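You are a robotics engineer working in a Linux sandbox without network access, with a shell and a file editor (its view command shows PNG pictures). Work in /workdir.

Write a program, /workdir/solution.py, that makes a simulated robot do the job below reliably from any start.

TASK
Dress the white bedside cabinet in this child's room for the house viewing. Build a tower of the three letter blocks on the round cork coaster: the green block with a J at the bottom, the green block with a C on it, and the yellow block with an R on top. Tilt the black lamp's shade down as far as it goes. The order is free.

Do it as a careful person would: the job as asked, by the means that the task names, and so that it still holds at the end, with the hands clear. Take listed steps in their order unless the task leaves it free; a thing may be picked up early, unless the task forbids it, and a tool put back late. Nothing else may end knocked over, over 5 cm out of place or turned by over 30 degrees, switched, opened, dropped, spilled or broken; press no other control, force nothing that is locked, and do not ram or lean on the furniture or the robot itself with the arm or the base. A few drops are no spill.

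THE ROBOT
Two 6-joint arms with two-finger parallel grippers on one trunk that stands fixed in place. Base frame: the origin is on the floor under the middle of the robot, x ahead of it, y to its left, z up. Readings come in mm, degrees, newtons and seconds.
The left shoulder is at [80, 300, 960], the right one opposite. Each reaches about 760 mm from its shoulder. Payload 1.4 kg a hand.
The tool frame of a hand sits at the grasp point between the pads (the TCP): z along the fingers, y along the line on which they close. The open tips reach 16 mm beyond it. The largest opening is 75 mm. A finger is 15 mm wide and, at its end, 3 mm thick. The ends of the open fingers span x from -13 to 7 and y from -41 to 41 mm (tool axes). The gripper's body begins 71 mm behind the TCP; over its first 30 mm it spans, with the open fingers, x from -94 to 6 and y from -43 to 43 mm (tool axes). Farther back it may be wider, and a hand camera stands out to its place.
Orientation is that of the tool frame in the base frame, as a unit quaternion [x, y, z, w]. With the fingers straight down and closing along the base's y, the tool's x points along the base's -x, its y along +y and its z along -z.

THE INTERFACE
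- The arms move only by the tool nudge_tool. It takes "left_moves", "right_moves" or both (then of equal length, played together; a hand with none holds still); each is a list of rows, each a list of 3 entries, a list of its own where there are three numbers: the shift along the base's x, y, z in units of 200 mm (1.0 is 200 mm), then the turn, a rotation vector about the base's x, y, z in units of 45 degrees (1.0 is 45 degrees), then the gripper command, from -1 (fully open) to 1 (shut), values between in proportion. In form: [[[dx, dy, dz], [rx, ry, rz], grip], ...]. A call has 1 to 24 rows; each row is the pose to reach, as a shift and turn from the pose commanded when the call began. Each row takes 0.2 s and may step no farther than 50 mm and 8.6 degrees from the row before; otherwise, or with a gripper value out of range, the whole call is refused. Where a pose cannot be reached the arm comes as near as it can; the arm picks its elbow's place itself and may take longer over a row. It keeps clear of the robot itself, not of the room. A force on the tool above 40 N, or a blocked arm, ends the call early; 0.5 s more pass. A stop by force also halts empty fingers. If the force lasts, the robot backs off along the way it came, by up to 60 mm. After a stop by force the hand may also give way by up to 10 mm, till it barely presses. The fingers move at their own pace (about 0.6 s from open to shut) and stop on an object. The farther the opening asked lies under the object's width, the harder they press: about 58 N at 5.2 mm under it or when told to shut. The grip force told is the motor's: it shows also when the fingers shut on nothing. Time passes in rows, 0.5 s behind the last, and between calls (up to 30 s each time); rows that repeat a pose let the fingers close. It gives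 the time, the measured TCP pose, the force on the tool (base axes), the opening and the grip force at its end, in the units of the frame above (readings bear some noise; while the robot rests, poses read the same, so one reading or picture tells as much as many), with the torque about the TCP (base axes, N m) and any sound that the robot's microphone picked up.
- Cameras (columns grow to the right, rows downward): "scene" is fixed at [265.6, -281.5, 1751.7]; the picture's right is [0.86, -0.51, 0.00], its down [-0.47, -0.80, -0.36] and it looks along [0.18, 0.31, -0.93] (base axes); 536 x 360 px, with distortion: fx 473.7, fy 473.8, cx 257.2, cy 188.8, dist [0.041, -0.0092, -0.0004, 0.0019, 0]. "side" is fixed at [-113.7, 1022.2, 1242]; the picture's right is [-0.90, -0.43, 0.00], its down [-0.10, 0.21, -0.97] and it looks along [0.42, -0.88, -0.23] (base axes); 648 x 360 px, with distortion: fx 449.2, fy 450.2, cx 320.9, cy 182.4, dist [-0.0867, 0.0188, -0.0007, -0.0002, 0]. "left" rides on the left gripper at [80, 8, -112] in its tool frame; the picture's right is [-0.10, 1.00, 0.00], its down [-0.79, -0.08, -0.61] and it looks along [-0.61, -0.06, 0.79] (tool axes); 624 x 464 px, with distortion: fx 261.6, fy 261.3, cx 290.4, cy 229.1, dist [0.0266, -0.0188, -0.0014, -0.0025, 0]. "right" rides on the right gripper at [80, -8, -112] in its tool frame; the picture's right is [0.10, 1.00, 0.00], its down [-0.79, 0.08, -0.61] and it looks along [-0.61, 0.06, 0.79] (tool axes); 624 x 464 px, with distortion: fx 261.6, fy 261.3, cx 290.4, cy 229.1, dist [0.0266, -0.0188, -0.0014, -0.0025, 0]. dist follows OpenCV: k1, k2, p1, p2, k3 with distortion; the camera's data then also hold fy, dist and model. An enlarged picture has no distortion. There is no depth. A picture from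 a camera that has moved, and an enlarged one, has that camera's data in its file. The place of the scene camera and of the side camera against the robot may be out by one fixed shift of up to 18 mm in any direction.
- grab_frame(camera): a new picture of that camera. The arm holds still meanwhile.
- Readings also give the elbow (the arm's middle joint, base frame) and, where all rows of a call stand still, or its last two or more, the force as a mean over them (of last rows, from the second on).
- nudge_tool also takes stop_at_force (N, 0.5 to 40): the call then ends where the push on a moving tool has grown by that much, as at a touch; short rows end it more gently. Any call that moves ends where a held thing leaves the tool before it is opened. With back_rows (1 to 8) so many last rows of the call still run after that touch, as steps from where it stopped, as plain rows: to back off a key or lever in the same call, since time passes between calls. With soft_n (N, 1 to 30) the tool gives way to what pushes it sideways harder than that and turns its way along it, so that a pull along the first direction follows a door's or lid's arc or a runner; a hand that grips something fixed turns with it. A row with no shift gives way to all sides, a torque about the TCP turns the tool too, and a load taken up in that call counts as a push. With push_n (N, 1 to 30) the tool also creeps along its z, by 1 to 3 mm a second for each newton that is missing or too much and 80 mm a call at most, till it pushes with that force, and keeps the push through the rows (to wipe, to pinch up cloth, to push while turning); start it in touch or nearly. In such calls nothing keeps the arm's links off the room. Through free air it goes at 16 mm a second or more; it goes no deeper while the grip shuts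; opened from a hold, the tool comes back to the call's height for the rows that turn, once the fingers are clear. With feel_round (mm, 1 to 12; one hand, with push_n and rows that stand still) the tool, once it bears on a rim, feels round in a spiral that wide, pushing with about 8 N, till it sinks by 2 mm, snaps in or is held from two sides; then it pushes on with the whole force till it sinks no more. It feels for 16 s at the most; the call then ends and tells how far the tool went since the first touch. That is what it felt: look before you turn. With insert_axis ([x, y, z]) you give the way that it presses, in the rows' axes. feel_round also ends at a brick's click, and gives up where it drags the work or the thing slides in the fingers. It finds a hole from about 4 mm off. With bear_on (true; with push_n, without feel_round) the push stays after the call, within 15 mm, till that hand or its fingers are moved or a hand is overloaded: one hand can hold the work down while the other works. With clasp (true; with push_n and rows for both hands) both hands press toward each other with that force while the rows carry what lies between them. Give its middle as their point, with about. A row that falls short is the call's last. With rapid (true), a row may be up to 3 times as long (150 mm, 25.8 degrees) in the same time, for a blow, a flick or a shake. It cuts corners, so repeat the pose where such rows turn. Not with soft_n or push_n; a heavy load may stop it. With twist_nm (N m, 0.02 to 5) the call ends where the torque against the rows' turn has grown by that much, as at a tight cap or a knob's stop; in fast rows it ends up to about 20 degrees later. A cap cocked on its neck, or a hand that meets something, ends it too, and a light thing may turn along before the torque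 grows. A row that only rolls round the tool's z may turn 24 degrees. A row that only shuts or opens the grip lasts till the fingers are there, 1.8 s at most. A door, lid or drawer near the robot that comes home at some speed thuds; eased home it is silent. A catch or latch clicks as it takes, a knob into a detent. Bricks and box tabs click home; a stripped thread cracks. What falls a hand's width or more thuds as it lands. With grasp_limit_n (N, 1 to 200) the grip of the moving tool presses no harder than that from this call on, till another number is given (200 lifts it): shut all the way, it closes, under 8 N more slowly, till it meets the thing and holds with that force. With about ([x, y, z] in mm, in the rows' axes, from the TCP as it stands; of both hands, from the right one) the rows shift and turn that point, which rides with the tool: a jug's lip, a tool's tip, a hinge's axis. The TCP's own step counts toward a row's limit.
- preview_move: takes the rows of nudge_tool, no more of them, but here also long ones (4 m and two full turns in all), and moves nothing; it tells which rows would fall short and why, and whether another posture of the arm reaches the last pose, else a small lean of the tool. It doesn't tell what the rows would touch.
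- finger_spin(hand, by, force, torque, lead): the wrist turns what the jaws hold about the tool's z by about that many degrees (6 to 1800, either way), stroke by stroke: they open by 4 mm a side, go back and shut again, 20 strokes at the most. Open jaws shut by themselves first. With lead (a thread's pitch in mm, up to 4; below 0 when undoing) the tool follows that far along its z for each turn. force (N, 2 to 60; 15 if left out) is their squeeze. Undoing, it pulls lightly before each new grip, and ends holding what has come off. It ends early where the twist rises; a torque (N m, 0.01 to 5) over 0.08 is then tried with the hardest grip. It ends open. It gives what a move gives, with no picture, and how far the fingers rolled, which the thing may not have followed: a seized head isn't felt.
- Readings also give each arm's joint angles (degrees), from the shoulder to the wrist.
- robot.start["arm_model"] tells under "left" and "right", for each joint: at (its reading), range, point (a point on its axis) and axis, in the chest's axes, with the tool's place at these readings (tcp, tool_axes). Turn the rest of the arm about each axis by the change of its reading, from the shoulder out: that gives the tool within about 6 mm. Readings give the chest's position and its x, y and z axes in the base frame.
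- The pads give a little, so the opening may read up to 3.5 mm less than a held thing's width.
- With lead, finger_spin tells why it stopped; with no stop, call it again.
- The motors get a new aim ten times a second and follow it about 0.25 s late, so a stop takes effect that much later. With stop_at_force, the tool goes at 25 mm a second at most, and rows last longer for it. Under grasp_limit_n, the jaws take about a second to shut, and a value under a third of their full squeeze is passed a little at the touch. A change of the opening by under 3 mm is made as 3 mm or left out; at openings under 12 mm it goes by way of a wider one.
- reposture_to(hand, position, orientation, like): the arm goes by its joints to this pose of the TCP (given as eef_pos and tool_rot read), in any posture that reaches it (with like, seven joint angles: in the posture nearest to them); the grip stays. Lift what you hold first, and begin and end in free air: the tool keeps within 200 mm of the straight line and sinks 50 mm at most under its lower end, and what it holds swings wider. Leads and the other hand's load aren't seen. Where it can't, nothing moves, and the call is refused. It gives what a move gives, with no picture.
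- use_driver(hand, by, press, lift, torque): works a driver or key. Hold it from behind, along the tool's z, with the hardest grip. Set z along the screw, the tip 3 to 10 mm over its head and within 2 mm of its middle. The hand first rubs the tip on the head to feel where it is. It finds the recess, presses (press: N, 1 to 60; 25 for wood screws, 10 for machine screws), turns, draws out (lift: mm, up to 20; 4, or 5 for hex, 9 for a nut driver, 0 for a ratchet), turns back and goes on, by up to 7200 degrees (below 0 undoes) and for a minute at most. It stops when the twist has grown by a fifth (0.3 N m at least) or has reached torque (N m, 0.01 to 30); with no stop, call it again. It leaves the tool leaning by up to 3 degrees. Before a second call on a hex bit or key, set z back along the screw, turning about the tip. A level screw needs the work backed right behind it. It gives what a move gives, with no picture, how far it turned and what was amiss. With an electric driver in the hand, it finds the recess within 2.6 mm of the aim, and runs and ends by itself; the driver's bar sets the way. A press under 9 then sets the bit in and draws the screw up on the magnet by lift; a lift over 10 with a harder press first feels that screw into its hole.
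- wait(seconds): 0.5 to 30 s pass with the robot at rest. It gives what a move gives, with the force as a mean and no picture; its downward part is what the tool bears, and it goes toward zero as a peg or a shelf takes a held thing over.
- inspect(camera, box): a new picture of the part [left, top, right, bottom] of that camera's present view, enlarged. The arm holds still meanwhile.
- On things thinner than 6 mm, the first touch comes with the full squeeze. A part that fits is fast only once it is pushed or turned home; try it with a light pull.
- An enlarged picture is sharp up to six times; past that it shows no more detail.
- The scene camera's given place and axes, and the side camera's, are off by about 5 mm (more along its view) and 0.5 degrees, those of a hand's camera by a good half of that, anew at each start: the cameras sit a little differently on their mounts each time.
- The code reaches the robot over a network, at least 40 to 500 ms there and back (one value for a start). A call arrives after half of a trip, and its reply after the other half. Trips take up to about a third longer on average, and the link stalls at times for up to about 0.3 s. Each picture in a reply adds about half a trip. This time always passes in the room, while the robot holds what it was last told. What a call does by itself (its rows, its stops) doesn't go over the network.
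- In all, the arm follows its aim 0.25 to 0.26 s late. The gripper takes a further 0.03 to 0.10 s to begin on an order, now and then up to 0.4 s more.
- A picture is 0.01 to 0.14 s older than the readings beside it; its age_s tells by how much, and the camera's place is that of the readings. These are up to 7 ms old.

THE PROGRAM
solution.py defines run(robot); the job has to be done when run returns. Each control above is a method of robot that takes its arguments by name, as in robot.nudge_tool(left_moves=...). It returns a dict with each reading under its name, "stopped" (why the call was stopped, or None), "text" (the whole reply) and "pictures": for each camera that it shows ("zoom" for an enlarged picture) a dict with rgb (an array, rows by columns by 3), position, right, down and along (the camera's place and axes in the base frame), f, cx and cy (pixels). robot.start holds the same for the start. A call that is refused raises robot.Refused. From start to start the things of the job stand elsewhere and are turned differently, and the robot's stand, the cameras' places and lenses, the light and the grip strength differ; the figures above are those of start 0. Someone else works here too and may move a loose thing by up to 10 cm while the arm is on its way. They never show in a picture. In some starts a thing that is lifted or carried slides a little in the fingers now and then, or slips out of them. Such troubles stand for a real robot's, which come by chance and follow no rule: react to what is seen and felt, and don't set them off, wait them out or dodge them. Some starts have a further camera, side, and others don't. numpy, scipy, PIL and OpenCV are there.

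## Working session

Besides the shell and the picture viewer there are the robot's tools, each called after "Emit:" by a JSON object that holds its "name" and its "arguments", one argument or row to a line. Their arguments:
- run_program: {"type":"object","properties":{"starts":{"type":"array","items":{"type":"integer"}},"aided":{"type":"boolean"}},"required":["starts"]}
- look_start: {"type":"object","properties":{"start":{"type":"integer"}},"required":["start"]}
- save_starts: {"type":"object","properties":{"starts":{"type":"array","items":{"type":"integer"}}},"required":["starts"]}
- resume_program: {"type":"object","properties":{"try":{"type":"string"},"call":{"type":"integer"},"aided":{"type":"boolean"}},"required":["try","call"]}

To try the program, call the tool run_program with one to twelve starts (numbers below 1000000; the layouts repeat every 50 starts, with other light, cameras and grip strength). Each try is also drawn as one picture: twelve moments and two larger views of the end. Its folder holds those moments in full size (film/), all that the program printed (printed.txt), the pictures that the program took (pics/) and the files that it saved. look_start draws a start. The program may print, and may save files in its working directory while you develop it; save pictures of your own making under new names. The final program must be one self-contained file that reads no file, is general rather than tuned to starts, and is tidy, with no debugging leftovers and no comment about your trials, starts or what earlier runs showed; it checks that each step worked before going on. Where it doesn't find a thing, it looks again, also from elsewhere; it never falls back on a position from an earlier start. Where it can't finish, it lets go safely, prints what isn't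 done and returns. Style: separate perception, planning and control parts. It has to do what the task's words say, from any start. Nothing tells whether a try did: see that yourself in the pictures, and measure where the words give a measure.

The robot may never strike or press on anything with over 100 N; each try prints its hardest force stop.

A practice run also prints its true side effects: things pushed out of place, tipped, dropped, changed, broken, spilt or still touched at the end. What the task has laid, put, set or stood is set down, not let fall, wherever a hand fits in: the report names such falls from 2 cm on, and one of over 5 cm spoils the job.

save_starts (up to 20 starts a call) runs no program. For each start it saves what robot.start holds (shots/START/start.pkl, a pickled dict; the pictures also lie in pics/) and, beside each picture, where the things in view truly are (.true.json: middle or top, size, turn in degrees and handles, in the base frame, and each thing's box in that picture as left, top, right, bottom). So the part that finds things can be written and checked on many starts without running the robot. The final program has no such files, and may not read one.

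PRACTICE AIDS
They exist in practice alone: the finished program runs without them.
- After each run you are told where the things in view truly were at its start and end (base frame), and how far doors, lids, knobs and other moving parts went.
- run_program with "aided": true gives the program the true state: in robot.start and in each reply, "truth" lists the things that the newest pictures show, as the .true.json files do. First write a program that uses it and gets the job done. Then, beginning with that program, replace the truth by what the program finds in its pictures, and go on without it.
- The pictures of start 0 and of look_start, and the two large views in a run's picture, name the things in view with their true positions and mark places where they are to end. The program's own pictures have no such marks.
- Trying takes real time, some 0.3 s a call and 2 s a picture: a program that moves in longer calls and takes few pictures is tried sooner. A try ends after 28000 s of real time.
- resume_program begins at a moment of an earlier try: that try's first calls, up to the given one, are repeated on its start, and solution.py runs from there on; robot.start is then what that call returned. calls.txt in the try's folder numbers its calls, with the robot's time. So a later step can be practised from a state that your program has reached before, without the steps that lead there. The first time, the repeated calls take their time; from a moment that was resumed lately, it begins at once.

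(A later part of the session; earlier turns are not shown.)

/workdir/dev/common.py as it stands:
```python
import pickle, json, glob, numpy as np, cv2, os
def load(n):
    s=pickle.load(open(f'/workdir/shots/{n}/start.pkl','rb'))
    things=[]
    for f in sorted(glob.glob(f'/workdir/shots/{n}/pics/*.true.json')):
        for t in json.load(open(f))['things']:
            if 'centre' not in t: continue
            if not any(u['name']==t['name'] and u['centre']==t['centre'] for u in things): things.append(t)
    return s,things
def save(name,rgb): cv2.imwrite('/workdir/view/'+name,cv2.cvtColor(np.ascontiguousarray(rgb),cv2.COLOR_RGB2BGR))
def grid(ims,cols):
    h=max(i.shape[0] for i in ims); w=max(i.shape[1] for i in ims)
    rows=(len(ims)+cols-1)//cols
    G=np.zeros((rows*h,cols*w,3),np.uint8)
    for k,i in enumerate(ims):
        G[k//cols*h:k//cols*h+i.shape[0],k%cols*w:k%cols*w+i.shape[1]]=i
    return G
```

```bash
cd /workdir/dev; python3 -c "
from common import *
for n in range(40,50):
    s,T=load(n)
    g=lambda nm:[t for t in T if t['name']==nm]
    sh=g('lamp shade')[0]; l=g('desk lamp')[0]; c=g('coaster')[0]
    print(n,'side' in s['pictures'],'lamp',l['centre'],l['yaw'],'piv',sh['pivot'],sh['now'],sh['shut_open'],'co',c['centre'],c['size'][0],[ (b['centre'][:2],b['yaw'],b['size'][0]) for b in g('letter block')])
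for n in range(50):
    s,T=load(n)
    p=s['pictures']['scene']; q=s['pictures'].get('side')
    print(n,p['position'],p['along'],p['f'],p['rgb'].shape,None if q is None else (q['position'],q['f']),s['left_eef_pos'],s['right_eef_pos'],s['pictures']['left']['f'],s['pictures']['left']['rgb'].shape)
save('g_scene.png',grid([load(n)[0]['pictures']['scene']['rgb'] for n in range(12)],3))
save('g_side.png',grid([load(n)[0]['pictures']['side']['rgb'] for n in range(12)],3))
save('g_left.png',grid([load(n)[0]['pictures']['left']['rgb'] for n in range(9)],3))
save('g_right.png',grid([load(n)[0]['pictures']['right']['rgb'] for n in range(9)],3))
"
```

```text
40 True lamp [560.0, -195.0, 871.0] -82.0 piv [554.0, -150.0, 1017.0] 33.0 [-30.0, 35.0] co [478.0, 71.0, 723.0] 100.0 [([497.0, 200.0], -31.0, 34.0), ([636.0, 107.0], 22.0, 34.0), ([408.0, -72.0], -82.0, 34.0)]
41 True lamp [510.0, -195.0, 871.0] -82.0 piv [504.0, -150.0, 1017.0] 33.0 [-30.0, 35.0] co [515.0, 59.0, 723.0] 100.0 [([397.0, 133.0], -151.0, 34.0), ([578.0, 196.0], -123.0, 34.0), ([383.0, -55.0], -150.0, 34.0)]
42 True lamp [510.0, -195.0, 871.0] -82.0 piv [504.0, -150.0, 1017.0] 33.0 [-30.0, 35.0] co [517.0, 26.0, 723.0] 100.0 [([509.0, 195.0], 106.0, 34.0), ([590.0, 198.0], 88.0, 34.0), ([380.0, -70.0], 27.0, 34.0)]
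43 True lamp [560.0, -195.0, 871.0] -82.0 piv [554.0, -150.0, 1017.0] 33.0 [-30.0, 35.0] co [545.0, -7.0, 723.0] 100.0 [([421.0, 168.0], -115.0, 34.0), ([622.0, 121.0], -154.0, 34.0), ([397.0, -108.0], 35.0, 34.0)]
44 True lamp [560.0, -195.0, 871.0] -82.0 piv [554.0, -150.0, 1017.0] 33.0 [-30.0, 35.0] co [549.0, -3.0, 723.0] 100.0 [([458.0, 171.0], 102.0, 34.0), ([566.0, 153.0], -113.0, 34.0), ([426.0, -94.0], -24.0, 34.0)]
45 True lamp [560.0, -145.0, 871.0] -82.0 piv [554.0, -100.0, 1017.0] 33.0 [-30.0, 35.0] co [616.0, 89.0, 723.0] 100.0 [([595.0, 240.0], -83.0, 34.0), ([665.0, 191.0], 145.0, 34.0), ([477.0, 3.0], -77.0, 34.0)]
46 True lamp [610.0, -245.0, 871.0] -82.0 piv [604.0, -200.0, 1017.0] 33.0 [-30.0, 35.0] co [600.0, -65.0, 723.0] 100.0 [([491.0, 98.0], -53.0, 34.0), ([684.0, 87.0], -16.0, 34.0), ([483.0, -118.0], -100.0, 34.0)]
47 True lamp [510.0, -245.0, 871.0] -82.0 piv [504.0, -200.0, 1017.0] 33.0 [-30.0, 35.0] co [474.0, 29.0, 723.0] 100.0 [([351.0, 167.0], -94.0, 34.0), ([532.0, 141.0], -97.0, 34.0), ([360.0, -43.0], -48.0, 34.0)]
48 True lamp [560.0, -245.0, 871.0] -82.0 piv [554.0, -200.0, 1017.0] 33.0 [-30.0, 35.0] co [561.0, -9.0, 723.0] 100.0 [([388.0, 41.0], 59.0, 34.0), ([591.0, 140.0], 76.0, 34.0), ([390.0, -121.0], -119.0, 34.0)]
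49 True lamp [510.0, -195.0, 871.0] -82.0 piv [504.0, -150.0, 1017.0] 33.0 [-30.0, 35.0] co [440.0, 78.0, 723.0] 100.0 [([471.0, 178.0], -149.0, 34.0), ([609.0, 194.0], 87.0, 34.0), ([377.0, -60.0], -19.0, 34.0)]
0 [ 265.6 -281.5 1751.7] [ 0.1833  0.3106 -0.9327] 473.7 (360, 536, 3) (array([-113.7, 1022.2, 1242. ]), 449.2) [396.5, 302.9, 886.0] [398.0, -300.0, 884.6] 261.6 (464, 624, 3)
1 [ 325.1 -103.9 2157.1] [ 0.0803  0.0887 -0.9928] 496.9 (360, 536, 3) (array([ -28.3, -672.5, 1122.8]), 366.8) [397.5, 303.2, 885.7] [398.1, -297.3, 884.0] 261.6 (464, 624, 3)
2 [ 267.4  -99.8 1813.8] [ 0.1912  0.118  -0.9744] 451.3 (360, 536, 3) (array([ -65.6, 1029.6, 1317.6]), 449.2) [397.6, 300.8, 885.4] [397.4, -302.9, 884.3] 261.6 (464, 624, 3)
3 [  96.  -115.6 1788.5] [ 0.3283  0.1244 -0.9363] 457.8 (360, 536, 3) (array([  -16.6, -1096.7,  1238.7]), 449.2) [397.6, 299.6, 884.8] [397.6, -299.8, 883.3] 261.6 (464, 624, 3)
4 [ 488.8 -201.2 1782.4] [-0.0922  0.2353 -0.9675] 496.9 (360, 536, 3) (array([ 582.8, -771.9, 1154.5]), 336.9) [391.9, 298.4, 884.8] [397.2, -298.2, 884.3] 261.6 (464, 624, 3)
5 [ 290.5 -138.9 1797.1] [ 0.1657  0.1749 -0.9705] 478.3 (360, 536, 3) (array([ -54.8, 1045.5, 1208.2]), 449.2) [397.9, 301.4, 884.8] [397.1, -302.6, 884.5] 261.6 (464, 624, 3)
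6 [ 294.2 -164.6 1802.7] [ 0.2001  0.1725 -0.9645] 454.6 (360, 536, 3) (array([ 684.5, -720.1, 1290.5]), 371.4) [398.8, 301.5, 885.5] [397.5, -301.4, 884.2] 261.6 (464, 624, 3)
7 [ 151.9 -183.1 1814.1] [ 0.2959  0.2229 -0.9289] 496.9 (360, 536, 3) (array([ 216. , 1089.6, 1496.6]), 449.2) [397.6, 298.7, 886.0] [399.0, -299.2, 884.9] 261.6 (464, 624, 3)
8 [ 316.7 -139.2 1771.1] [ 0.1351  0.15   -0.9794] 496.9 (360, 536, 3) (array([ 177.7,  379. , 2048.1]), 449.2) [396.7, 301.0, 886.7] [398.5, -300.4, 885.5] 261.6 (464, 624, 3)
9 [ 179.4  -59.1 2135.3] [ 0.2218  0.0563 -0.9735] 496.9 (360, 536, 3) (array([ -14.7, -656.6, 1168.2]), 403.8) [398.4, 300.7, 886.9] [399.5, -299.5, 885.6] 261.6 (464, 624, 3)
10 [ 385.2  -68.7 1819.8] [ 0.0365  0.0819 -0.996 ] 462.4 (360, 536, 3) (array([-183.7,  976.3, 1196. ]), 449.2) [397.7, 297.2, 885.2] [397.8, -301.3, 884.0] 261.6 (464, 624, 3)
11 [ 291.9 -246.8 1800.2] [ 0.1651  0.2584 -0.9518] 496.9 (360, 536, 3) (array([  13.9,  251.7, 2111.5]), 449.2) [396.4, 300.5, 885.2] [396.3, -303.1, 884.3] 261.6 (464, 624, 3)
12 [ 436.3  -75.8 2162.6] [ 0.0583  0.0558 -0.9967] 496.9 (360, 536, 3) (array([  348.2, -1482.6,  1466.1]), 449.2) [397.2, 300.8, 886.6] [398.1, -300.0, 885.5] 261.6 (464, 624, 3)
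13 [ 158.5  -47.2 2118.7] [ 0.2506  0.0452 -0.967 ] 496.9 (360, 536, 3) (array([ -74.6, 1003. , 1185.4]), 449.2) [397.8, 299.7, 885.0] [397.4, -300.9, 884.3] 261.6 (464, 624, 3)
14 [ 375.3 -125.5 2150.8] [ 0.0546  0.0752 -0.9957] 496.9 (360, 536, 3) None [395.3, 303.0, 890.0] [393.9, -300.2, 884.2] 261.6 (464, 624, 3)
15 [ 289.4  -92.6 2173.6] [ 0.154   0.1061 -0.9824] 496.9 (360, 536, 3) (array([ 639.2, -739.7, 1324.8]), 410.9) [398.7, 299.5, 885.2] [397.3, -302.8, 884.2] 261.6 (464, 624, 3)
16 [ 268.7 -113.1 1733.7] [ 0.2971  0.1453 -0.9437] 487.6 (360, 536, 3) (array([ 654. ,  718.6, 1272.3]), 324.8) [401.0, 299.4, 890.9] [397.7, -296.8, 884.4] 261.6 (464, 624, 3)
17 [  72.8  -51.1 1818.5] [ 0.3546  0.0491 -0.9337] 473.8 (360, 536, 3) (array([ 149.8, -826. , 1137.9]), 436.6) [397.4, 299.9, 885.1] [397.4, -302.8, 884.2] 261.6 (464, 624, 3)
18 [ 446.6  -16.4 1844.1] [-0.0384  0.0583 -0.9976] 474.5 (360, 536, 3) (array([ 635.7, -626.8, 1506.5]), 449.2) [399.8, 300.5, 884.8] [396.2, -302.7, 884.1] 261.6 (464, 624, 3)
19 [ 404.1 -124.  1800.2] [ 0.0423  0.0906 -0.995 ] 496.9 (360, 536, 3) (array([-342.6, -753.6, 1414.3]), 449.2) [398.2, 302.7, 886.1] [398.4, -297.5, 884.1] 261.6 (464, 624, 3)
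20 [ 189.7 -215.8 1736.8] [ 0.3276  0.2228 -0.9182] 488.0 (360, 536, 3) (array([ 678.1, -704.3, 1281.1]), 356.1) [397.7, 300.4, 885.1] [397.8, -299.2, 884.2] 261.6 (464, 624, 3)
21 [ 314.1  -61.5 1818.7] [ 0.1548  0.0483 -0.9868] 406.1 (360, 536, 3) (array([ 5.0000e-01, -6.9810e+02,  1.1249e+03]), 385.5) [397.5, 300.7, 887.0] [399.1, -299.7, 885.8] 261.6 (464, 624, 3)
22 [ 107.5 -107.3 1798.5] [ 0.3642  0.0866 -0.9273] 488.1 (360, 536, 3) (array([-214.5, -534.6, 1304.1]), 449.2) [398.6, 301.8, 884.7] [397.2, -297.8, 884.1] 261.6 (464, 624, 3)
23 [ 276.7 -227.4 1776.5] [ 0.2092  0.2723 -0.9392] 496.9 (360, 536, 3) (array([-297.1, -870.5, 1301.7]), 449.2) [393.2, 299.1, 887.0] [397.4, -297.4, 884.1] 261.6 (464, 624, 3)
24 [ 445.5 -232.5 1799.6] [-0.0834  0.2823 -0.9557] 496.9 (360, 536, 3) (array([ -43.7, -707.4, 1154.6]), 389.7) [396.8, 300.8, 886.2] [397.8, -300.3, 885.3] 261.6 (464, 624, 3)
25 [ 593.2 -189.  1766.1] [-0.2237  0.1951 -0.9549] 496.9 (360, 536, 3) (array([  560.9, -1434.2,  1577.8]), 449.2) [398.2, 299.5, 885.0] [395.6, -302.7, 884.3] 261.6 (464, 624, 3)
26 [ 211.3 -207.3 1761.4] [ 0.1981  0.2057 -0.9583] 451.8 (360, 536, 3) (array([-146. , -557.5, 1292.8]), 385.7) [397.7, 300.7, 886.7] [398.5, -300.3, 885.6] 261.6 (464, 624, 3)
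27 [  21.5  -36.  2049.3] [ 0.4012  0.0616 -0.9139] 496.9 (360, 536, 3) (array([ 624.8, 1071.2, 1340.4]), 449.2) [397.2, 300.8, 884.1] [397.7, -299.6, 882.9] 261.6 (464, 624, 3)
28 [ 237.3 -194.3 1768.8] [ 0.2917  0.1865 -0.9381] 476.3 (360, 536, 3) (array([  47.3, 1012.1, 1420.8]), 449.2) [396.7, 303.2, 885.2] [396.5, -300.9, 884.2] 261.6 (464, 624, 3)
29 [ 562.2  -20.7 1811.9] [-0.1713  0.0266 -0.9849] 496.9 (360, 536, 3) (array([ -34.1, -639.7, 1215.1]), 398.4) [393.1, 299.4, 890.4] [397.4, -301.8, 884.5] 261.6 (464, 624, 3)
30 [ 411.4 -137.5 1782.4] [ 0.0654  0.1028 -0.9925] 464.4 (360, 536, 3) (array([ 543.3, 1040.2, 1457. ]), 449.2) [397.6, 297.7, 884.8] [399.0, -301.0, 884.6] 261.6 (464, 624, 3)
31 [ 444.1 -203.5 1799.6] [-0.0572  0.2116 -0.9757] 496.9 (360, 536, 3) (array([ -81.9, -655.9, 1189.2]), 369.4) [396.6, 297.9, 886.8] [398.9, -299.8, 885.9] 261.6 (464, 624, 3)
32 [ 243.4 -388.7 2089.9] [ 0.1693  0.3541 -0.9198] 496.9 (360, 536, 3) (array([ -610.2, -1168.1,  1227.3]), 449.2) [396.5, 298.2, 887.0] [399.4, -300.6, 885.9] 261.6 (464, 624, 3)
33 [ 307.6 -166.4 1806. ] [ 0.1785  0.1934 -0.9648] 466.7 (360, 536, 3) (array([ 595.7,  226.4, 2148.4]), 449.2) [399.1, 299.7, 885.6] [397.5, -298.5, 884.5] 261.6 (464, 624, 3)
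34 [ 264.8 -244.3 1746.6] [ 0.2444  0.2071 -0.9473] 450.4 (360, 536, 3) (array([ 599. , -756. , 1196.2]), 324.3) [397.9, 301.0, 885.0] [398.4, -297.2, 883.9] 261.6 (464, 624, 3)
35 [ 312.9 -229.7 1826.8] [ 0.1481  0.3131 -0.9381] 496.9 (360, 536, 3) (array([-247.1, -999.7, 1219.5]), 449.2) [397.6, 302.7, 885.7] [397.8, -303.0, 884.6] 261.6 (464, 624, 3)
36 [ 585.6 -170.2 1784.9] [-0.1355  0.1565 -0.9783] 496.9 (360, 536, 3) (array([  362.5, -1099.9,  1341.3]), 449.2) [397.7, 300.4, 886.6] [398.7, -300.3, 885.6] 261.6 (464, 624, 3)
37 [ 198.2 -116.7 1811.8] [ 0.2629  0.1589 -0.9517] 453.4 (360, 536, 3) (array([  -5.3, -703.6, 1194.9]), 399.3) [393.3, 300.4, 889.6] [396.3, -302.6, 884.0] 261.6 (464, 624, 3)
38 [ 537.2 -124.5 2132.6] [-0.0592  0.094  -0.9938] 496.9 (360, 536, 3) (array([ 592.8, -732.2, 1253.1]), 353.3) [397.7, 303.1, 885.5] [398.1, -302.9, 884.5] 261.6 (464, 624, 3)
39 [ 252.  -136.6 1770.8] [ 0.227   0.1966 -0.9539] 469.7 (360, 536, 3) (array([ 508.3,  337.1, 2104.8]), 449.2) [393.9, 302.3, 891.9] [396.1, -302.9, 884.3] 261.6 (464, 624, 3)
40 [ 256.8 -241.7 1749.7] [ 0.2207  0.2708 -0.937 ] 496.9 (360, 536, 3) (array([ 171.3,  335. , 2076.8]), 449.2) [399.2, 299.6, 885.1] [397.2, -299.2, 884.3] 261.6 (464, 624, 3)
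41 [ 199.2  -57.8 1802.5] [ 0.2113  0.0564 -0.9758] 474.3 (360, 536, 3) (array([-222. ,  984.7, 1206.5]), 449.2) [393.0, 300.0, 890.6] [395.5, -298.3, 884.3] 261.6 (464, 624, 3)
42 [ 124.3 -289.  2116.3] [ 0.24    0.2411 -0.9404] 496.9 (360, 536, 3) (array([ -82.7, -662.7, 1186.5]), 449.2) [396.6, 300.1, 884.6] [397.9, -299.6, 884.3] 261.6 (464, 624, 3)
43 [  93.2  -97.7 1739.4] [ 0.3846  0.1101 -0.9165] 412.2 (360, 536, 3) (array([ 541.1,  282.2, 1739.6]), 383.0) [397.2, 299.6, 884.9] [397.6, -299.6, 884.5] 261.6 (464, 624, 3)
44 [ 225.  -182.5 1758.6] [ 0.2354  0.1902 -0.9531] 496.7 (360, 536, 3) (array([ 564.7,  187.6, 2118.2]), 449.2) [397.9, 297.5, 886.9] [398.7, -300.0, 885.4] 261.6 (464, 624, 3)
45 [ 359.   -58.2 1808.3] [ 0.1348  0.0908 -0.9867] 455.4 (360, 536, 3) (array([  -7.1, -639.5, 1166.5]), 399.0) [394.4, 302.8, 887.7] [393.8, -298.8, 884.3] 261.6 (464, 624, 3)
46 [ 349.8 -136.1 1790.3] [ 0.1728  0.1026 -0.9796] 470.9 (360, 536, 3) (array([  621.8, -1089. ,  1354.1]), 449.2) [398.5, 301.4, 885.9] [394.0, -300.9, 884.6] 261.6 (464, 624, 3)
47 [ 246.7 -118.3 2169.3] [ 0.103   0.0889 -0.9907] 496.9 (360, 536, 3) (array([-197.6, -627.5, 1846.1]), 449.2) [397.6, 298.7, 885.6] [397.5, -300.8, 884.9] 261.6 (464, 624, 3)
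48 [ 601.5 -154.2 1781.4] [-0.2445  0.1573 -0.9568] 496.9 (360, 536, 3) (array([ 186.4, 1063.6, 1453.2]), 449.2) [397.6, 297.6, 885.3] [397.1, -300.4, 884.5] 261.6 (464, 624, 3)
49 [ 481.9 -163.6 1810. ] [-0.1084  0.2001 -0.9738] 496.9 (360, 536, 3) (array([ -53.2, -692.5, 1129.6]), 379.3) [397.2, 301.0, 886.6] [394.3, -300.1, 885.6] 261.6 (464, 624, 3)
```

View /workdir/view/g_scene.png

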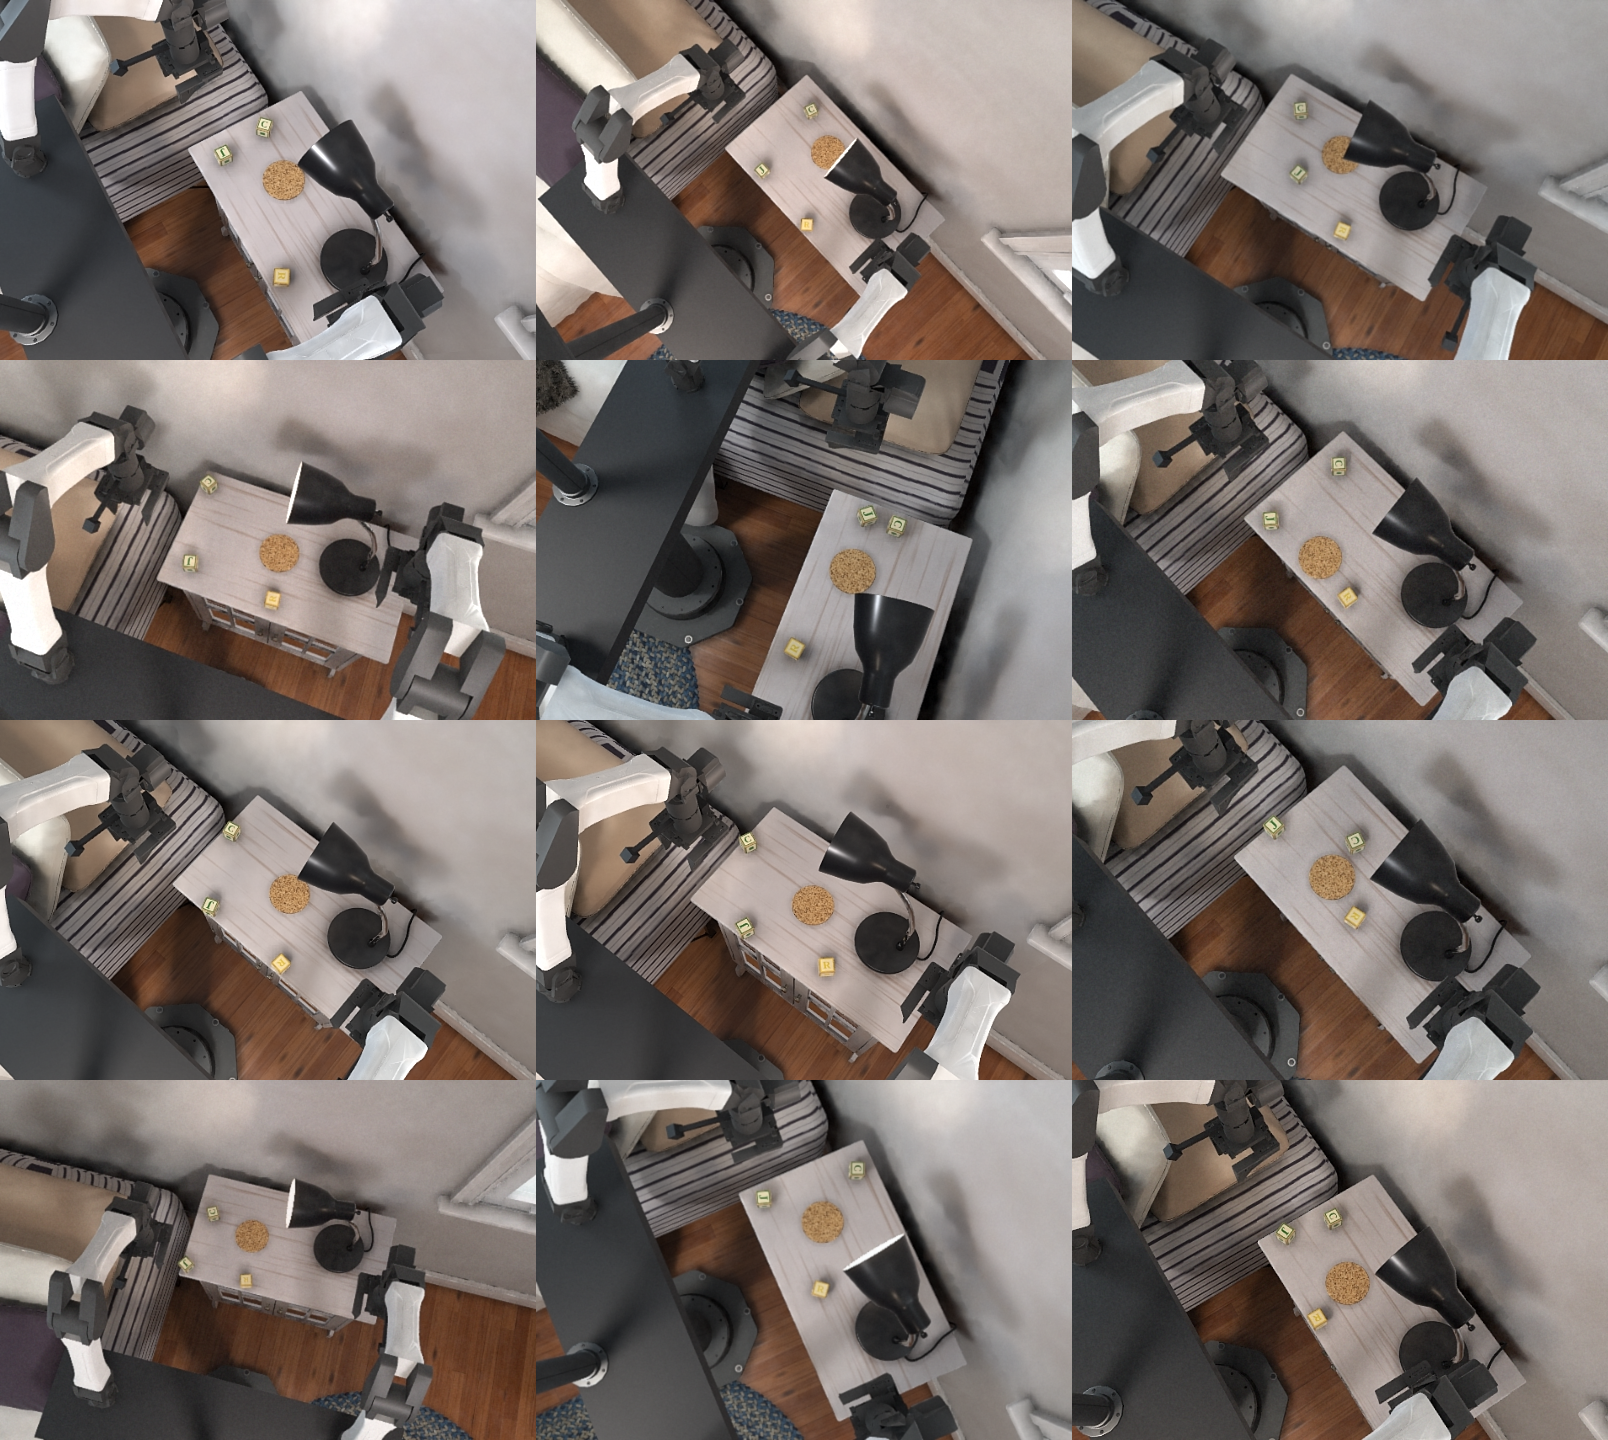

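View /workdir/view/g_side.png

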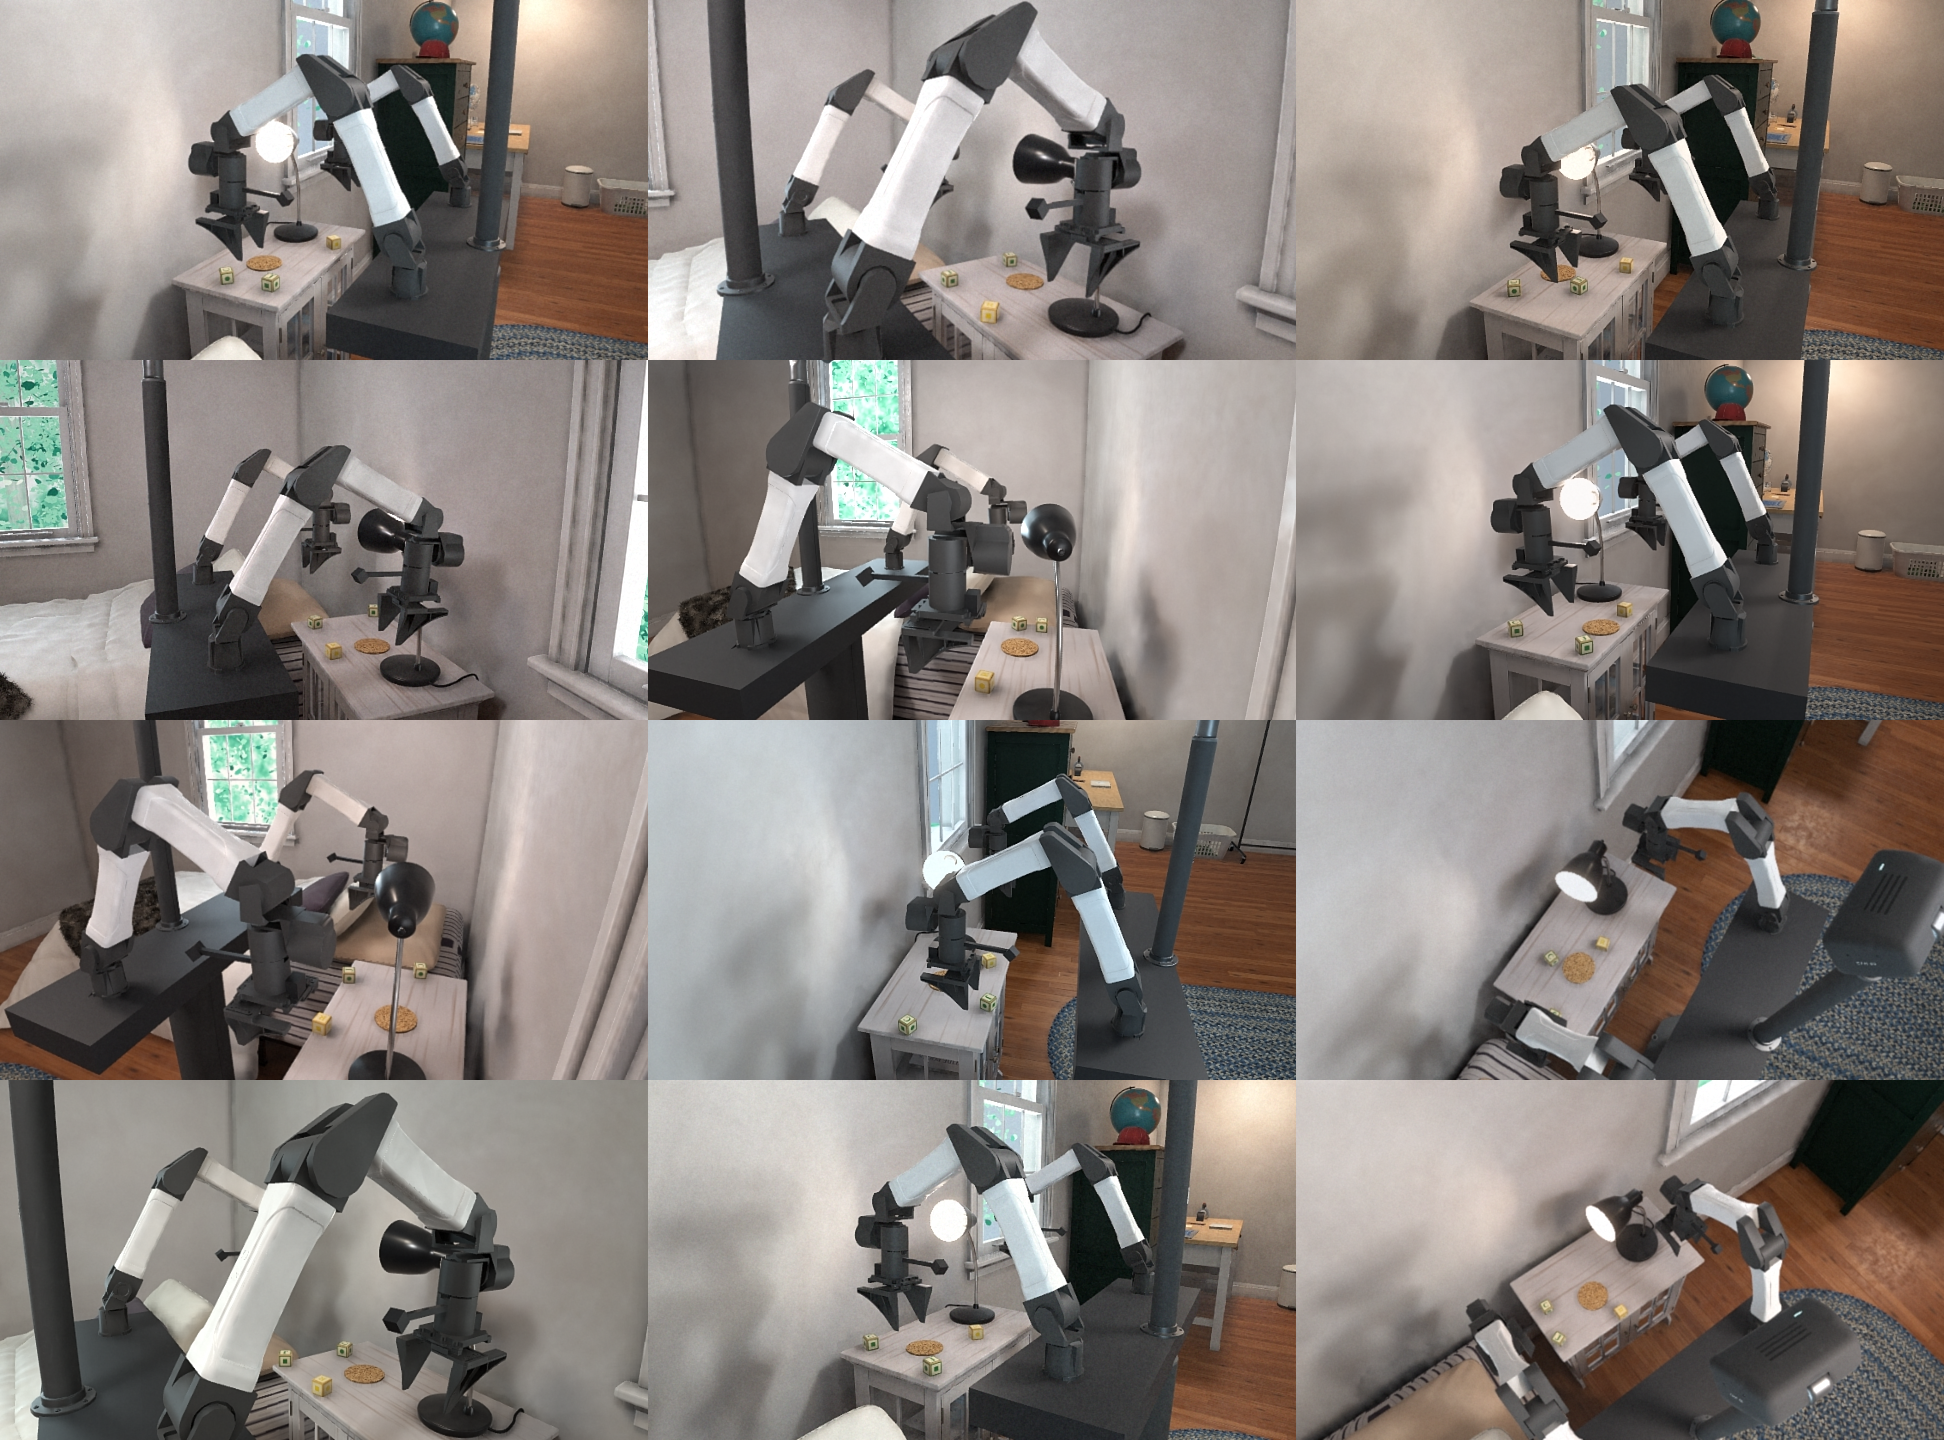

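View /workdir/view/g_left.png

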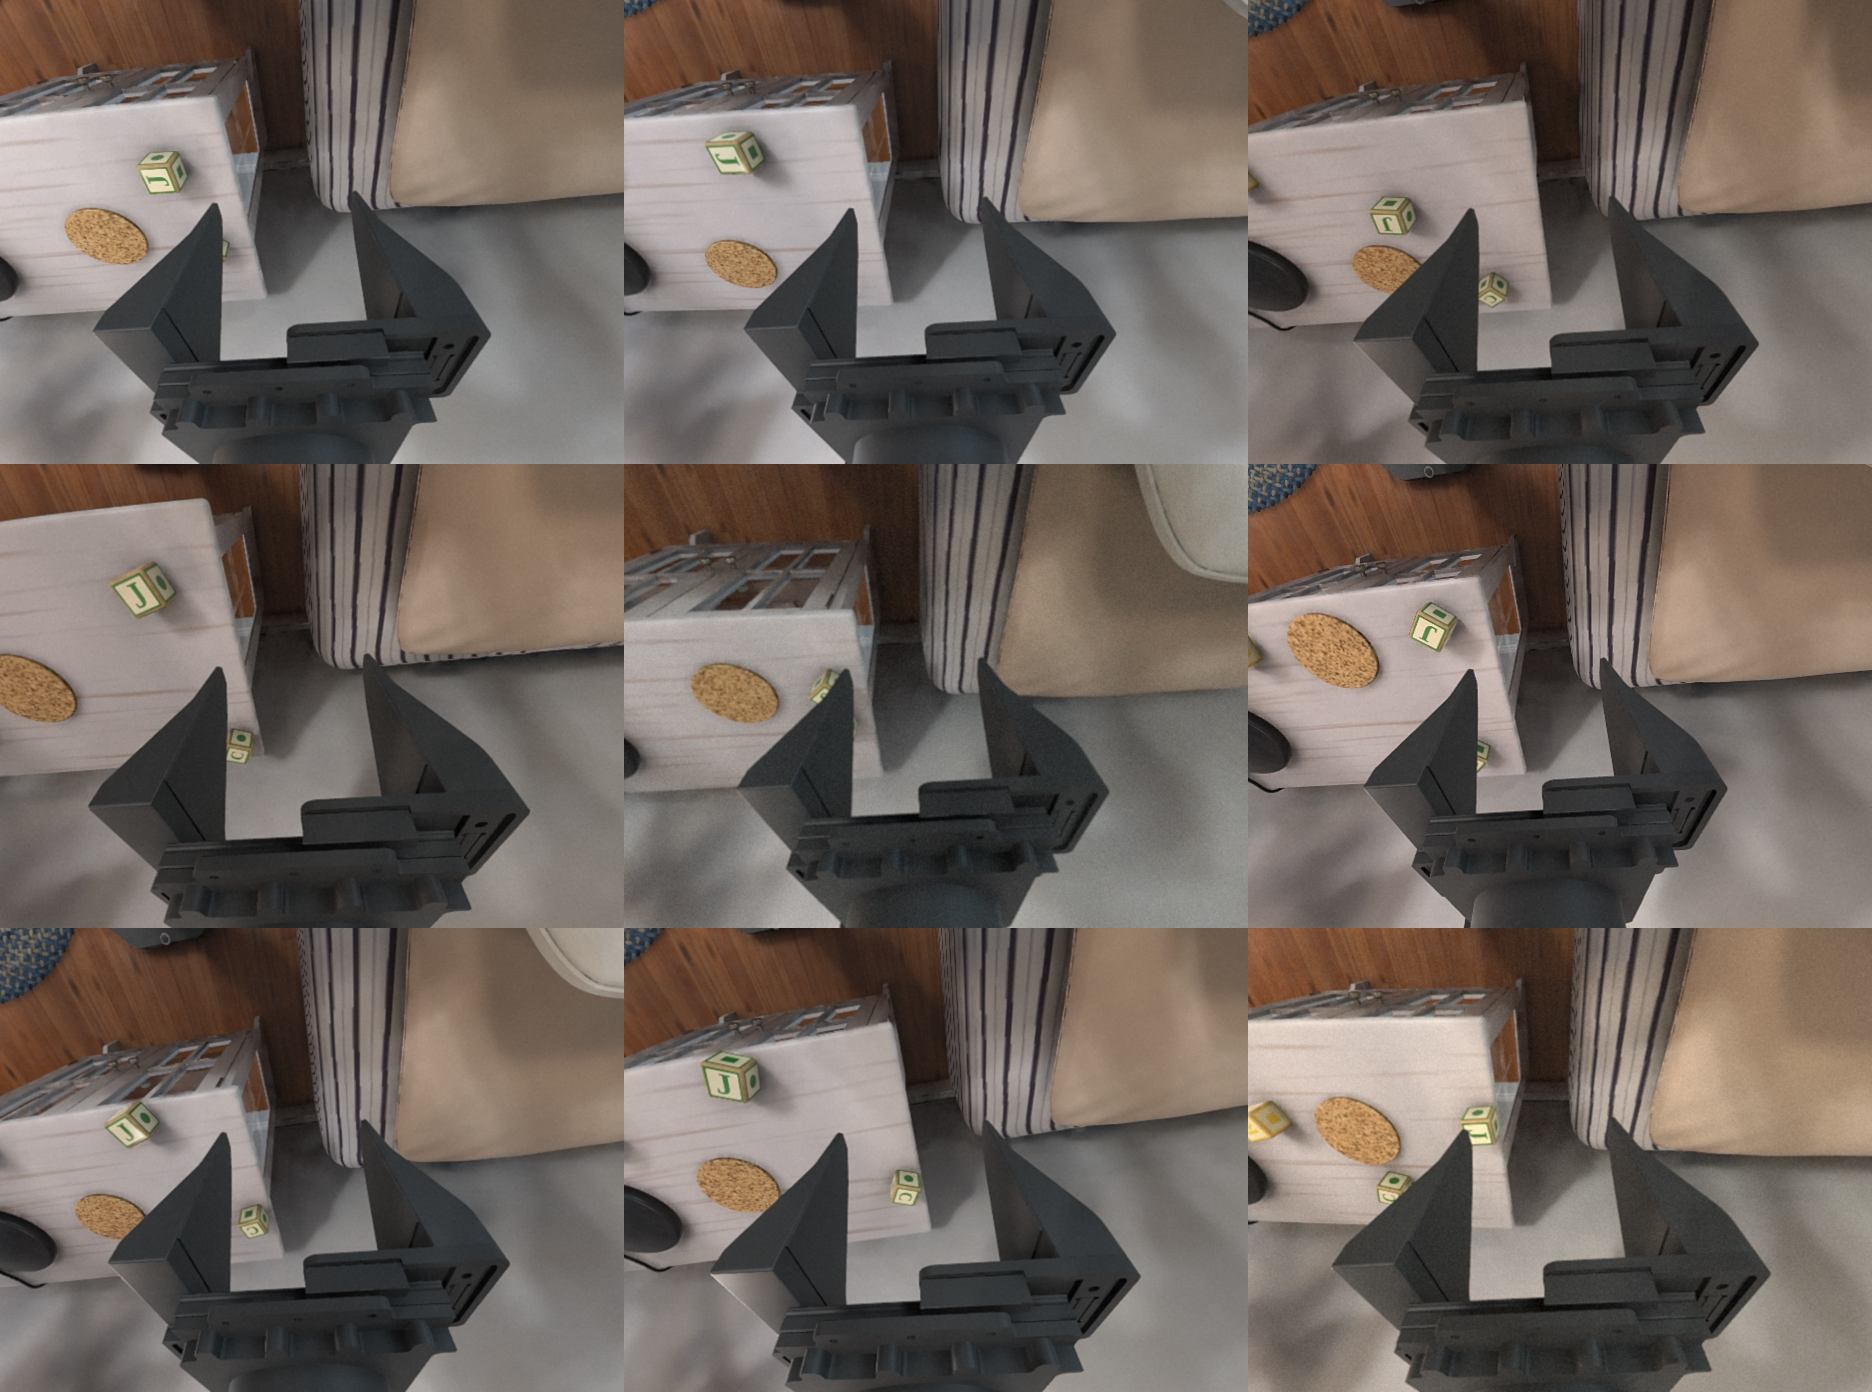

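```bash
cd /workdir; cat > solution.py <<'E'
import numpy as np, pickle, os, sys, time
from scipy.spatial.transform import Rotation as Rot
def proj(p,X):
    d=np.asarray(X,float)-p['position']
    z=d@p['along']
    return np.array([p['cx']+p['f']*(d@p['right'])/z,p['cy']+p['f']*(d@p['down'])/z])
def run(robot):
    print(os.getcwd(), os.listdir('.'), sys.version, os.cpu_count())
    s=robot.start
    print(s.keys()); T=s['truth']; print(T)
    log=[]
    def zoom(cam,X,half):
        u=proj(s['pictures'][cam],X)
        r=robot.inspect(camera=cam,box=[int(u[0]-half),int(u[1]-half),int(u[0]+half),int(u[1]+half)])
        p=r['pictures']['zoom']; print(r['text']); print({k:(v.shape if k=='rgb' else v) for k,v in p.items()}); log.append(r)
    zoom('scene',[550,-120,1040],70)
    zoom('scene',[490,150,740],45)
    zoom('left',[434,170,737],45)
    zoom('right',[403,-147,737],45)
    zoom('side',[550,-150,900],80)
    rows=[[[0,-0.2*k/2,0],[0,0,0],-1] for k in range(1,6)]
    print(robot.preview_move(left_moves=rows)['text'])
    r=robot.nudge_tool(left_moves=rows); print(r['text'], r.keys(), r['pictures'].keys()); log.append(r)
    r=robot.wait(seconds=1); print(r['text'])
    r=robot.grab_frame(camera='left'); print(r['text'],r.keys()); log.append(r)
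    pickle.dump(log,open('log.pkl','wb'))
E
```

```text
(no output)
```

Emit:
{"name": "run_program", "arguments": {
  "starts": [0],
  "aided": true
}}

```text
start 0: the program ran to its end; ended at 7 s after 9 calls; force stops 0; side effects: none; picture: runs/004_start0/film.png
truly, at the start (base frame, mm): letter block middle [434.0, 170.0, 737.0], turned 178.0 degrees; coaster top [529.0, 49.0, 726.0], turned -19.0 degrees; letter block middle [556.0, 186.0, 737.0], turned -46.0 degrees; letter block middle [403.0, -147.0, 737.0], turned -125.0 degrees; lamp shade middle [547.0, -100.0, 1045.0], turned to 33.0 degrees (shut -30.0, open 35.0); desk lamp middle [560.0, -195.0, 871.0], turned -82.0 degrees; lamp switch middle [559.0, -191.0, 1037.0], turned to 90.0 degrees (shut 0.0, open 90.0); coaster middle [529.0, 49.0, 723.0], turned -19.0 degrees
truly, at the end (base frame, mm): letter block middle [434.0, 170.0, 737.0], turned 178.0 degrees; coaster top [529.0, 49.0, 726.0], turned -19.0 degrees; letter block middle [556.0, 186.0, 737.0], turned -46.0 degrees; letter block middle [403.0, -147.0, 737.0], turned -125.0 degrees; lamp shade middle [547.0, -100.0, 1045.0], turned to 33.0 degrees (shut -30.0, open 35.0); desk lamp middle [560.0, -195.0, 871.0], turned -82.0 degrees; lamp switch middle [559.0, -191.0, 1037.0], turned to 90.0 degrees (shut 0.0, open 90.0); coaster middle [529.0, 49.0, 723.0], turned -19.0 degrees
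truly, parts that move: lamp shade turns from -30 (shut) to 35 (open) degrees: 33 at the start, 33 to 33 on the way, 33 at the end; lamp switch turns from 0 (shut) to 90 (open) degrees: 90 at the start, 90 to 90 on the way, 90 at the end
73]), 'along': array([ 0.6138,  0.0652, -0.7867]), 'f': 1338.8, 'cx': -445.6, 'cy': 631.0, 'age_s': 0.027, 'rgb': (458, 624, 3)}
2.23 times; it has an f, cx and cy of its own
{'position': array([-113.7, 1022.2, 1242. ]), 'right': array([-0.9029, -0.4298,  0.    ]), 'down': array([-0.1002,  0.2104, -0.9725]), 'along': array([ 0.4179, -0.8781, -0.233 ]), 'f': 1002.6, 'cx': 396.0, 'cy': 166.8, 'age_s': 0.029, 'rgb': (359, 648, 3)}
every row is in reach
t: 4.8
left_eef_pos: [396.1, 205.2, 886.8]
left_tool_rot: [0.001, 1.0, 0.001, 0.003]
left_contact_force: [-2.9, 1.3, -0.3]
left_moment: [0.01, -0.02, -0.02]
left_opening: 75.0
left_gripper_force: 0.0
left_joint angles: [14.1, 28.7, 0.0, 89.8, 61.2, 90.2, 14.0]
left_elbow: [202.0, 264.0, 1192.2]
right_eef_pos: [398.0, -300.1, 884.6]
right_tool_rot: [-0.001, 1.0, 0.003, 0.003]
right_contact_force: [0.2, -0.9, -0.4]
right_moment: [-0.02, -0.02, 0.01]
right_opening: 75.0
right_gripper_force: 0.0
right_joint angles: [-0.1, 26.7, 0.0, 93.3, 59.6, 89.7, -0.3]
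right_elbow: [199.0, -300.1, 1196.1]
left joints allow a turn about the tool's z of: [140.0, -100.0]
chest position: [-0.1, -0.1, 960.0]
chest axes: [[1.0, 0.0, 0.0], [0.0, 1.0, 0.0], [0.0, 0.0, 1.0]] dict_keys(['stopped', 'text', 't', 'left_eef_pos', 'left_tool_rot', 'left_contact_force', 'left_moment', 'left_opening', 'left_gripper_force', 'left_joint angles', 'left_elbow', 'right_eef_pos', 'right_tool_rot', 'right_contact_force', 'right_moment', 'right_opening', 'right_gripper_force', 'right_joint angles', 'right_elbow', "left joints allow a turn about the tool's z of", 'chest position', 'chest axes', 'truth', 'pictures']) dict_keys([])
t: 6.6
left_eef_pos: [396.2, 205.0, 887.2]
left_tool_rot: [0.001, 1.0, 0.001, 0.003]
left_contact_force: [-3.8, 1.9, -0.5]
left_mean force: [-3.97, 1.78, -0.58]
left_moment: [-0.03, -0.02, 0.01]
left_opening: 75.0
left_gripper_force: 0.1
left_joint angles: [14.1, 28.8, 0.0, 89.6, 61.4, 90.2, 14.0]
left_elbow: [203.2, 264.0, 1191.1]
right_eef_pos: [398.0, -300.0, 884.6]
right_tool_rot: [-0.001, 1.0, 0.003, 0.003]
right_contact_force: [-0.8, 0.7, 0.0]
right_mean force: [0.12, -0.05, -0.17]
right_moment: [-0.03, -0.02, 0.01]
right_opening: 75.0
right_gripper_force: 0.1
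right_joint angles: [-0.1, 26.7, 0.0, 93.3, 59.6, 89.7, -0.3]
right_elbow: [199.0, -300.1, 1196.1]
chest position: [-0.1, -0.1, 960.0]
chest axes: [[1.0, 0.0, 0.0], [0.0, 1.0, 0.0], [0.0, 0.0, 1.0]]
taken dict_keys(['stopped', 'text', 'taken', 'truth', 'pictures'])
```

```bash
cd /workdir; ls -R runs/004_start0 | head -50; head -c 3500 runs/004_start0/printed.txt; cat runs/004_start0/calls.txt; cd dev; python3 -c "
from common import *
L=pickle.load(open('../runs/004_start0/log.pkl','rb'))
save('z.png',grid([r['pictures']['zoom']['rgb'] for r in L[:5]]+[L[-1]['pictures']['left']['rgb']],3))
"
```

```text
runs/004_start0:
calls.txt
film
film.png
log.pkl
pics
printed.txt
solution.py

runs/004_start0/film:
00_0s.png
01_0s.png
02_0s.png
03_7s.png
04_7s.png
05_7s.png
06_7s.png
07_7s.png
08_7s.png
09_7s.png
10_7s.png
11_7s.png

runs/004_start0/pics:
000_left.json
000_left.png
000_right.json
000_right.png
000_scene.json
000_scene.png
000_side.json
000_side.png
001_zoom.json
001_zoom.png
002_zoom.json
002_zoom.png
003_zoom.json
003_zoom.png
004_zoom.json
004_zoom.png
005_zoom.json
005_zoom.png
010_left.json
010_left.png
/workdir/runs/004_start0 ['.link', 'solution.py', 'printed.txt', 'pics'] 3.13.15 (main, Aug  5 2026, 12:25:43) [GCC 15.3.0] 2
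dict_keys(['stopped', 'text', 't', 'left_eef_pos', 'left_tool_rot', 'left_contact_force', 'left_moment', 'left_opening', 'left_gripper_force', 'left_joint angles', 'left_elbow', 'right_eef_pos', 'right_tool_rot', 'right_contact_force', 'right_moment', 'right_opening', 'right_gripper_force', 'right_joint angles', 'right_elbow', 'chest position', 'chest axes', 'truth', 'pictures', 'arm_model'])
[{'name': 'letter block', 'centre': [434.0, 170.0, 737.0], 'size': [34.0, 34.0, 34.0], 'yaw': 178.0, 'tilt': 0, 'foot_top_z': [720.0, 754.0]}, {'name': 'coaster', 'top': [529.0, 49.0, 726.0], 'size': [80.0, 80.0], 'yaw': -19.0}, {'name': 'letter block', 'centre': [556.0, 186.0, 737.0], 'size': [34.0, 34.0, 34.0], 'yaw': -46.0, 'tilt': 0, 'foot_top_z': [720.0, 754.0]}, {'name': 'letter block', 'centre': [403.0, -147.0, 737.0], 'size': [34.0, 34.0, 34.0], 'yaw': -125.0, 'tilt': 0, 'foot_top_z': [720.0, 754.0]}, {'name': 'lamp shade', 'centre': [547.0, -100.0, 1045.0], 'handles': [[554.0, -156.0, 1040.0]], 'moves': 'turns', 'axis': [0.99, 0.14, 0.0], 'pivot': [554.0, -150.0, 1017.0], 'now': 33.0, 'shut_open': [-30.0, 35.0]}, {'name': 'desk lamp', 'centre': [560.0, -195.0, 871.0], 'size': [148.0, 148.0, 303.0], 'yaw': -82.0, 'tilt': 0, 'foot_top_z': [720.0, 1023.0]}, {'name': 'lamp switch', 'centre': [559.0, -191.0, 1037.0], 'handles': [[560.0, -194.0, 1037.0]], 'moves': 'turns', 'axis': [0.14, -0.99, -0.09], 'pivot': [558.0, -180.0, 1038.0], 'now': 90.0, 'shut_open': [0.0, 90.0]}, {'name': 'coaster', 'centre': [529.0, 49.0, 723.0], 'size': [100.0, 100.0, 6.0], 'yaw': -19.0, 'tilt': 0, 'foot_top_z': [720.0, 726.0]}]
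2.56 times; it has an f, cx and cy of its own
{'position': array([ 265.6, -281.5, 1751.7]), 'right': array([ 0.8612, -0.5082,  0.    ]), 'down': array([-0.474 , -0.8033, -0.3606]), 'along': array([ 0.1833,  0.3106, -0.9327]), 'f': 1210.8, 'cx': 14.4, 'cy': 193.2, 'age_s': 0.023, 'rgb': (357, 536, 3)}
3.97 times; it has an f, cx and cy of its own
{'position': array([ 265.6, -281.5, 1751.7]), 'right': array([ 0.8612, -0.5082,  0.    ]), 'down': array([-0.474 , -0.8033, -0.3606]), 'along': array([ 0.1833,  0.3106, -0.9327]), 'f': 1882.4, 'cx': 312.4, 'cy': 328.5, 'age_s': 0.04, 'rgb': (357, 536, 3)}
5.12 times; it has an f, cx and cy of its own
{'position': array([316.1, 310. , 998. ]), 'right': array([0.0965, 0.9953, 0.0048]), 'down': array([ 0.7876, -0.0793,  0.6111]), 'along': array([ 0.6086, -0.0552, -0.7915]), 'f': 1340.2, 'cx': 911.6, 'cy': 488.8, 'age_s': 0.046, 'rgb': (458, 624, 3)}
5.12 times; it has an f, cx and cy of its own
{'position': array([ 317.9, -308.7,  995. ]), 'right': array([-0.0999,  0.995 ,  0.0045]), 'down': array([0.7831, 0.0758, 0.6173]), 'along': array([ 0.6138,  0.0652, -0.7867]), 'f': 1338.8, 'cx': -445.6, 'cy': 631.0, 'age_s': 0.027, 'rgb': (458, 624, 3)}
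2.23 times; it has an f, cx and cy of its own
{'position': array([-113.7, 1022.2, 1242. ]), 'right': array([-0.9029, -0.4298,  0.    ]), 'down': array([-0.1002,  0.2104, -0.9725]), 'along': array([ 0.4179, -0.8781, -0.233 ]), 'f': 1002.6, 'cx': 396.0, 'cy': 166.8, 'age_s': 0.029, 'rgb': (359, 648, 3)}
every row is in reach
t: 4.8
left_eef_pos: [396.1, 205.2, 886.8]
left_tool_rot: [0.001, 1.0, 0.001, 0.003]
left_contact_force: [-2.9, 1.3, -0.3]
left_moment: [0.01, -0.02, -0.02]
left_opening: 75.0
left_gripper_force: 0.0
left_joint angles: 1 0.3 s inspect
2 0.8 s inspect
3 1.3 s inspect
4 1.9 s inspect
5 2.4 s inspect
6 2.9 s preview_move
7 4.8 s nudge_tool
8 6.6 s wait
9 7.0 s grab_frame
```

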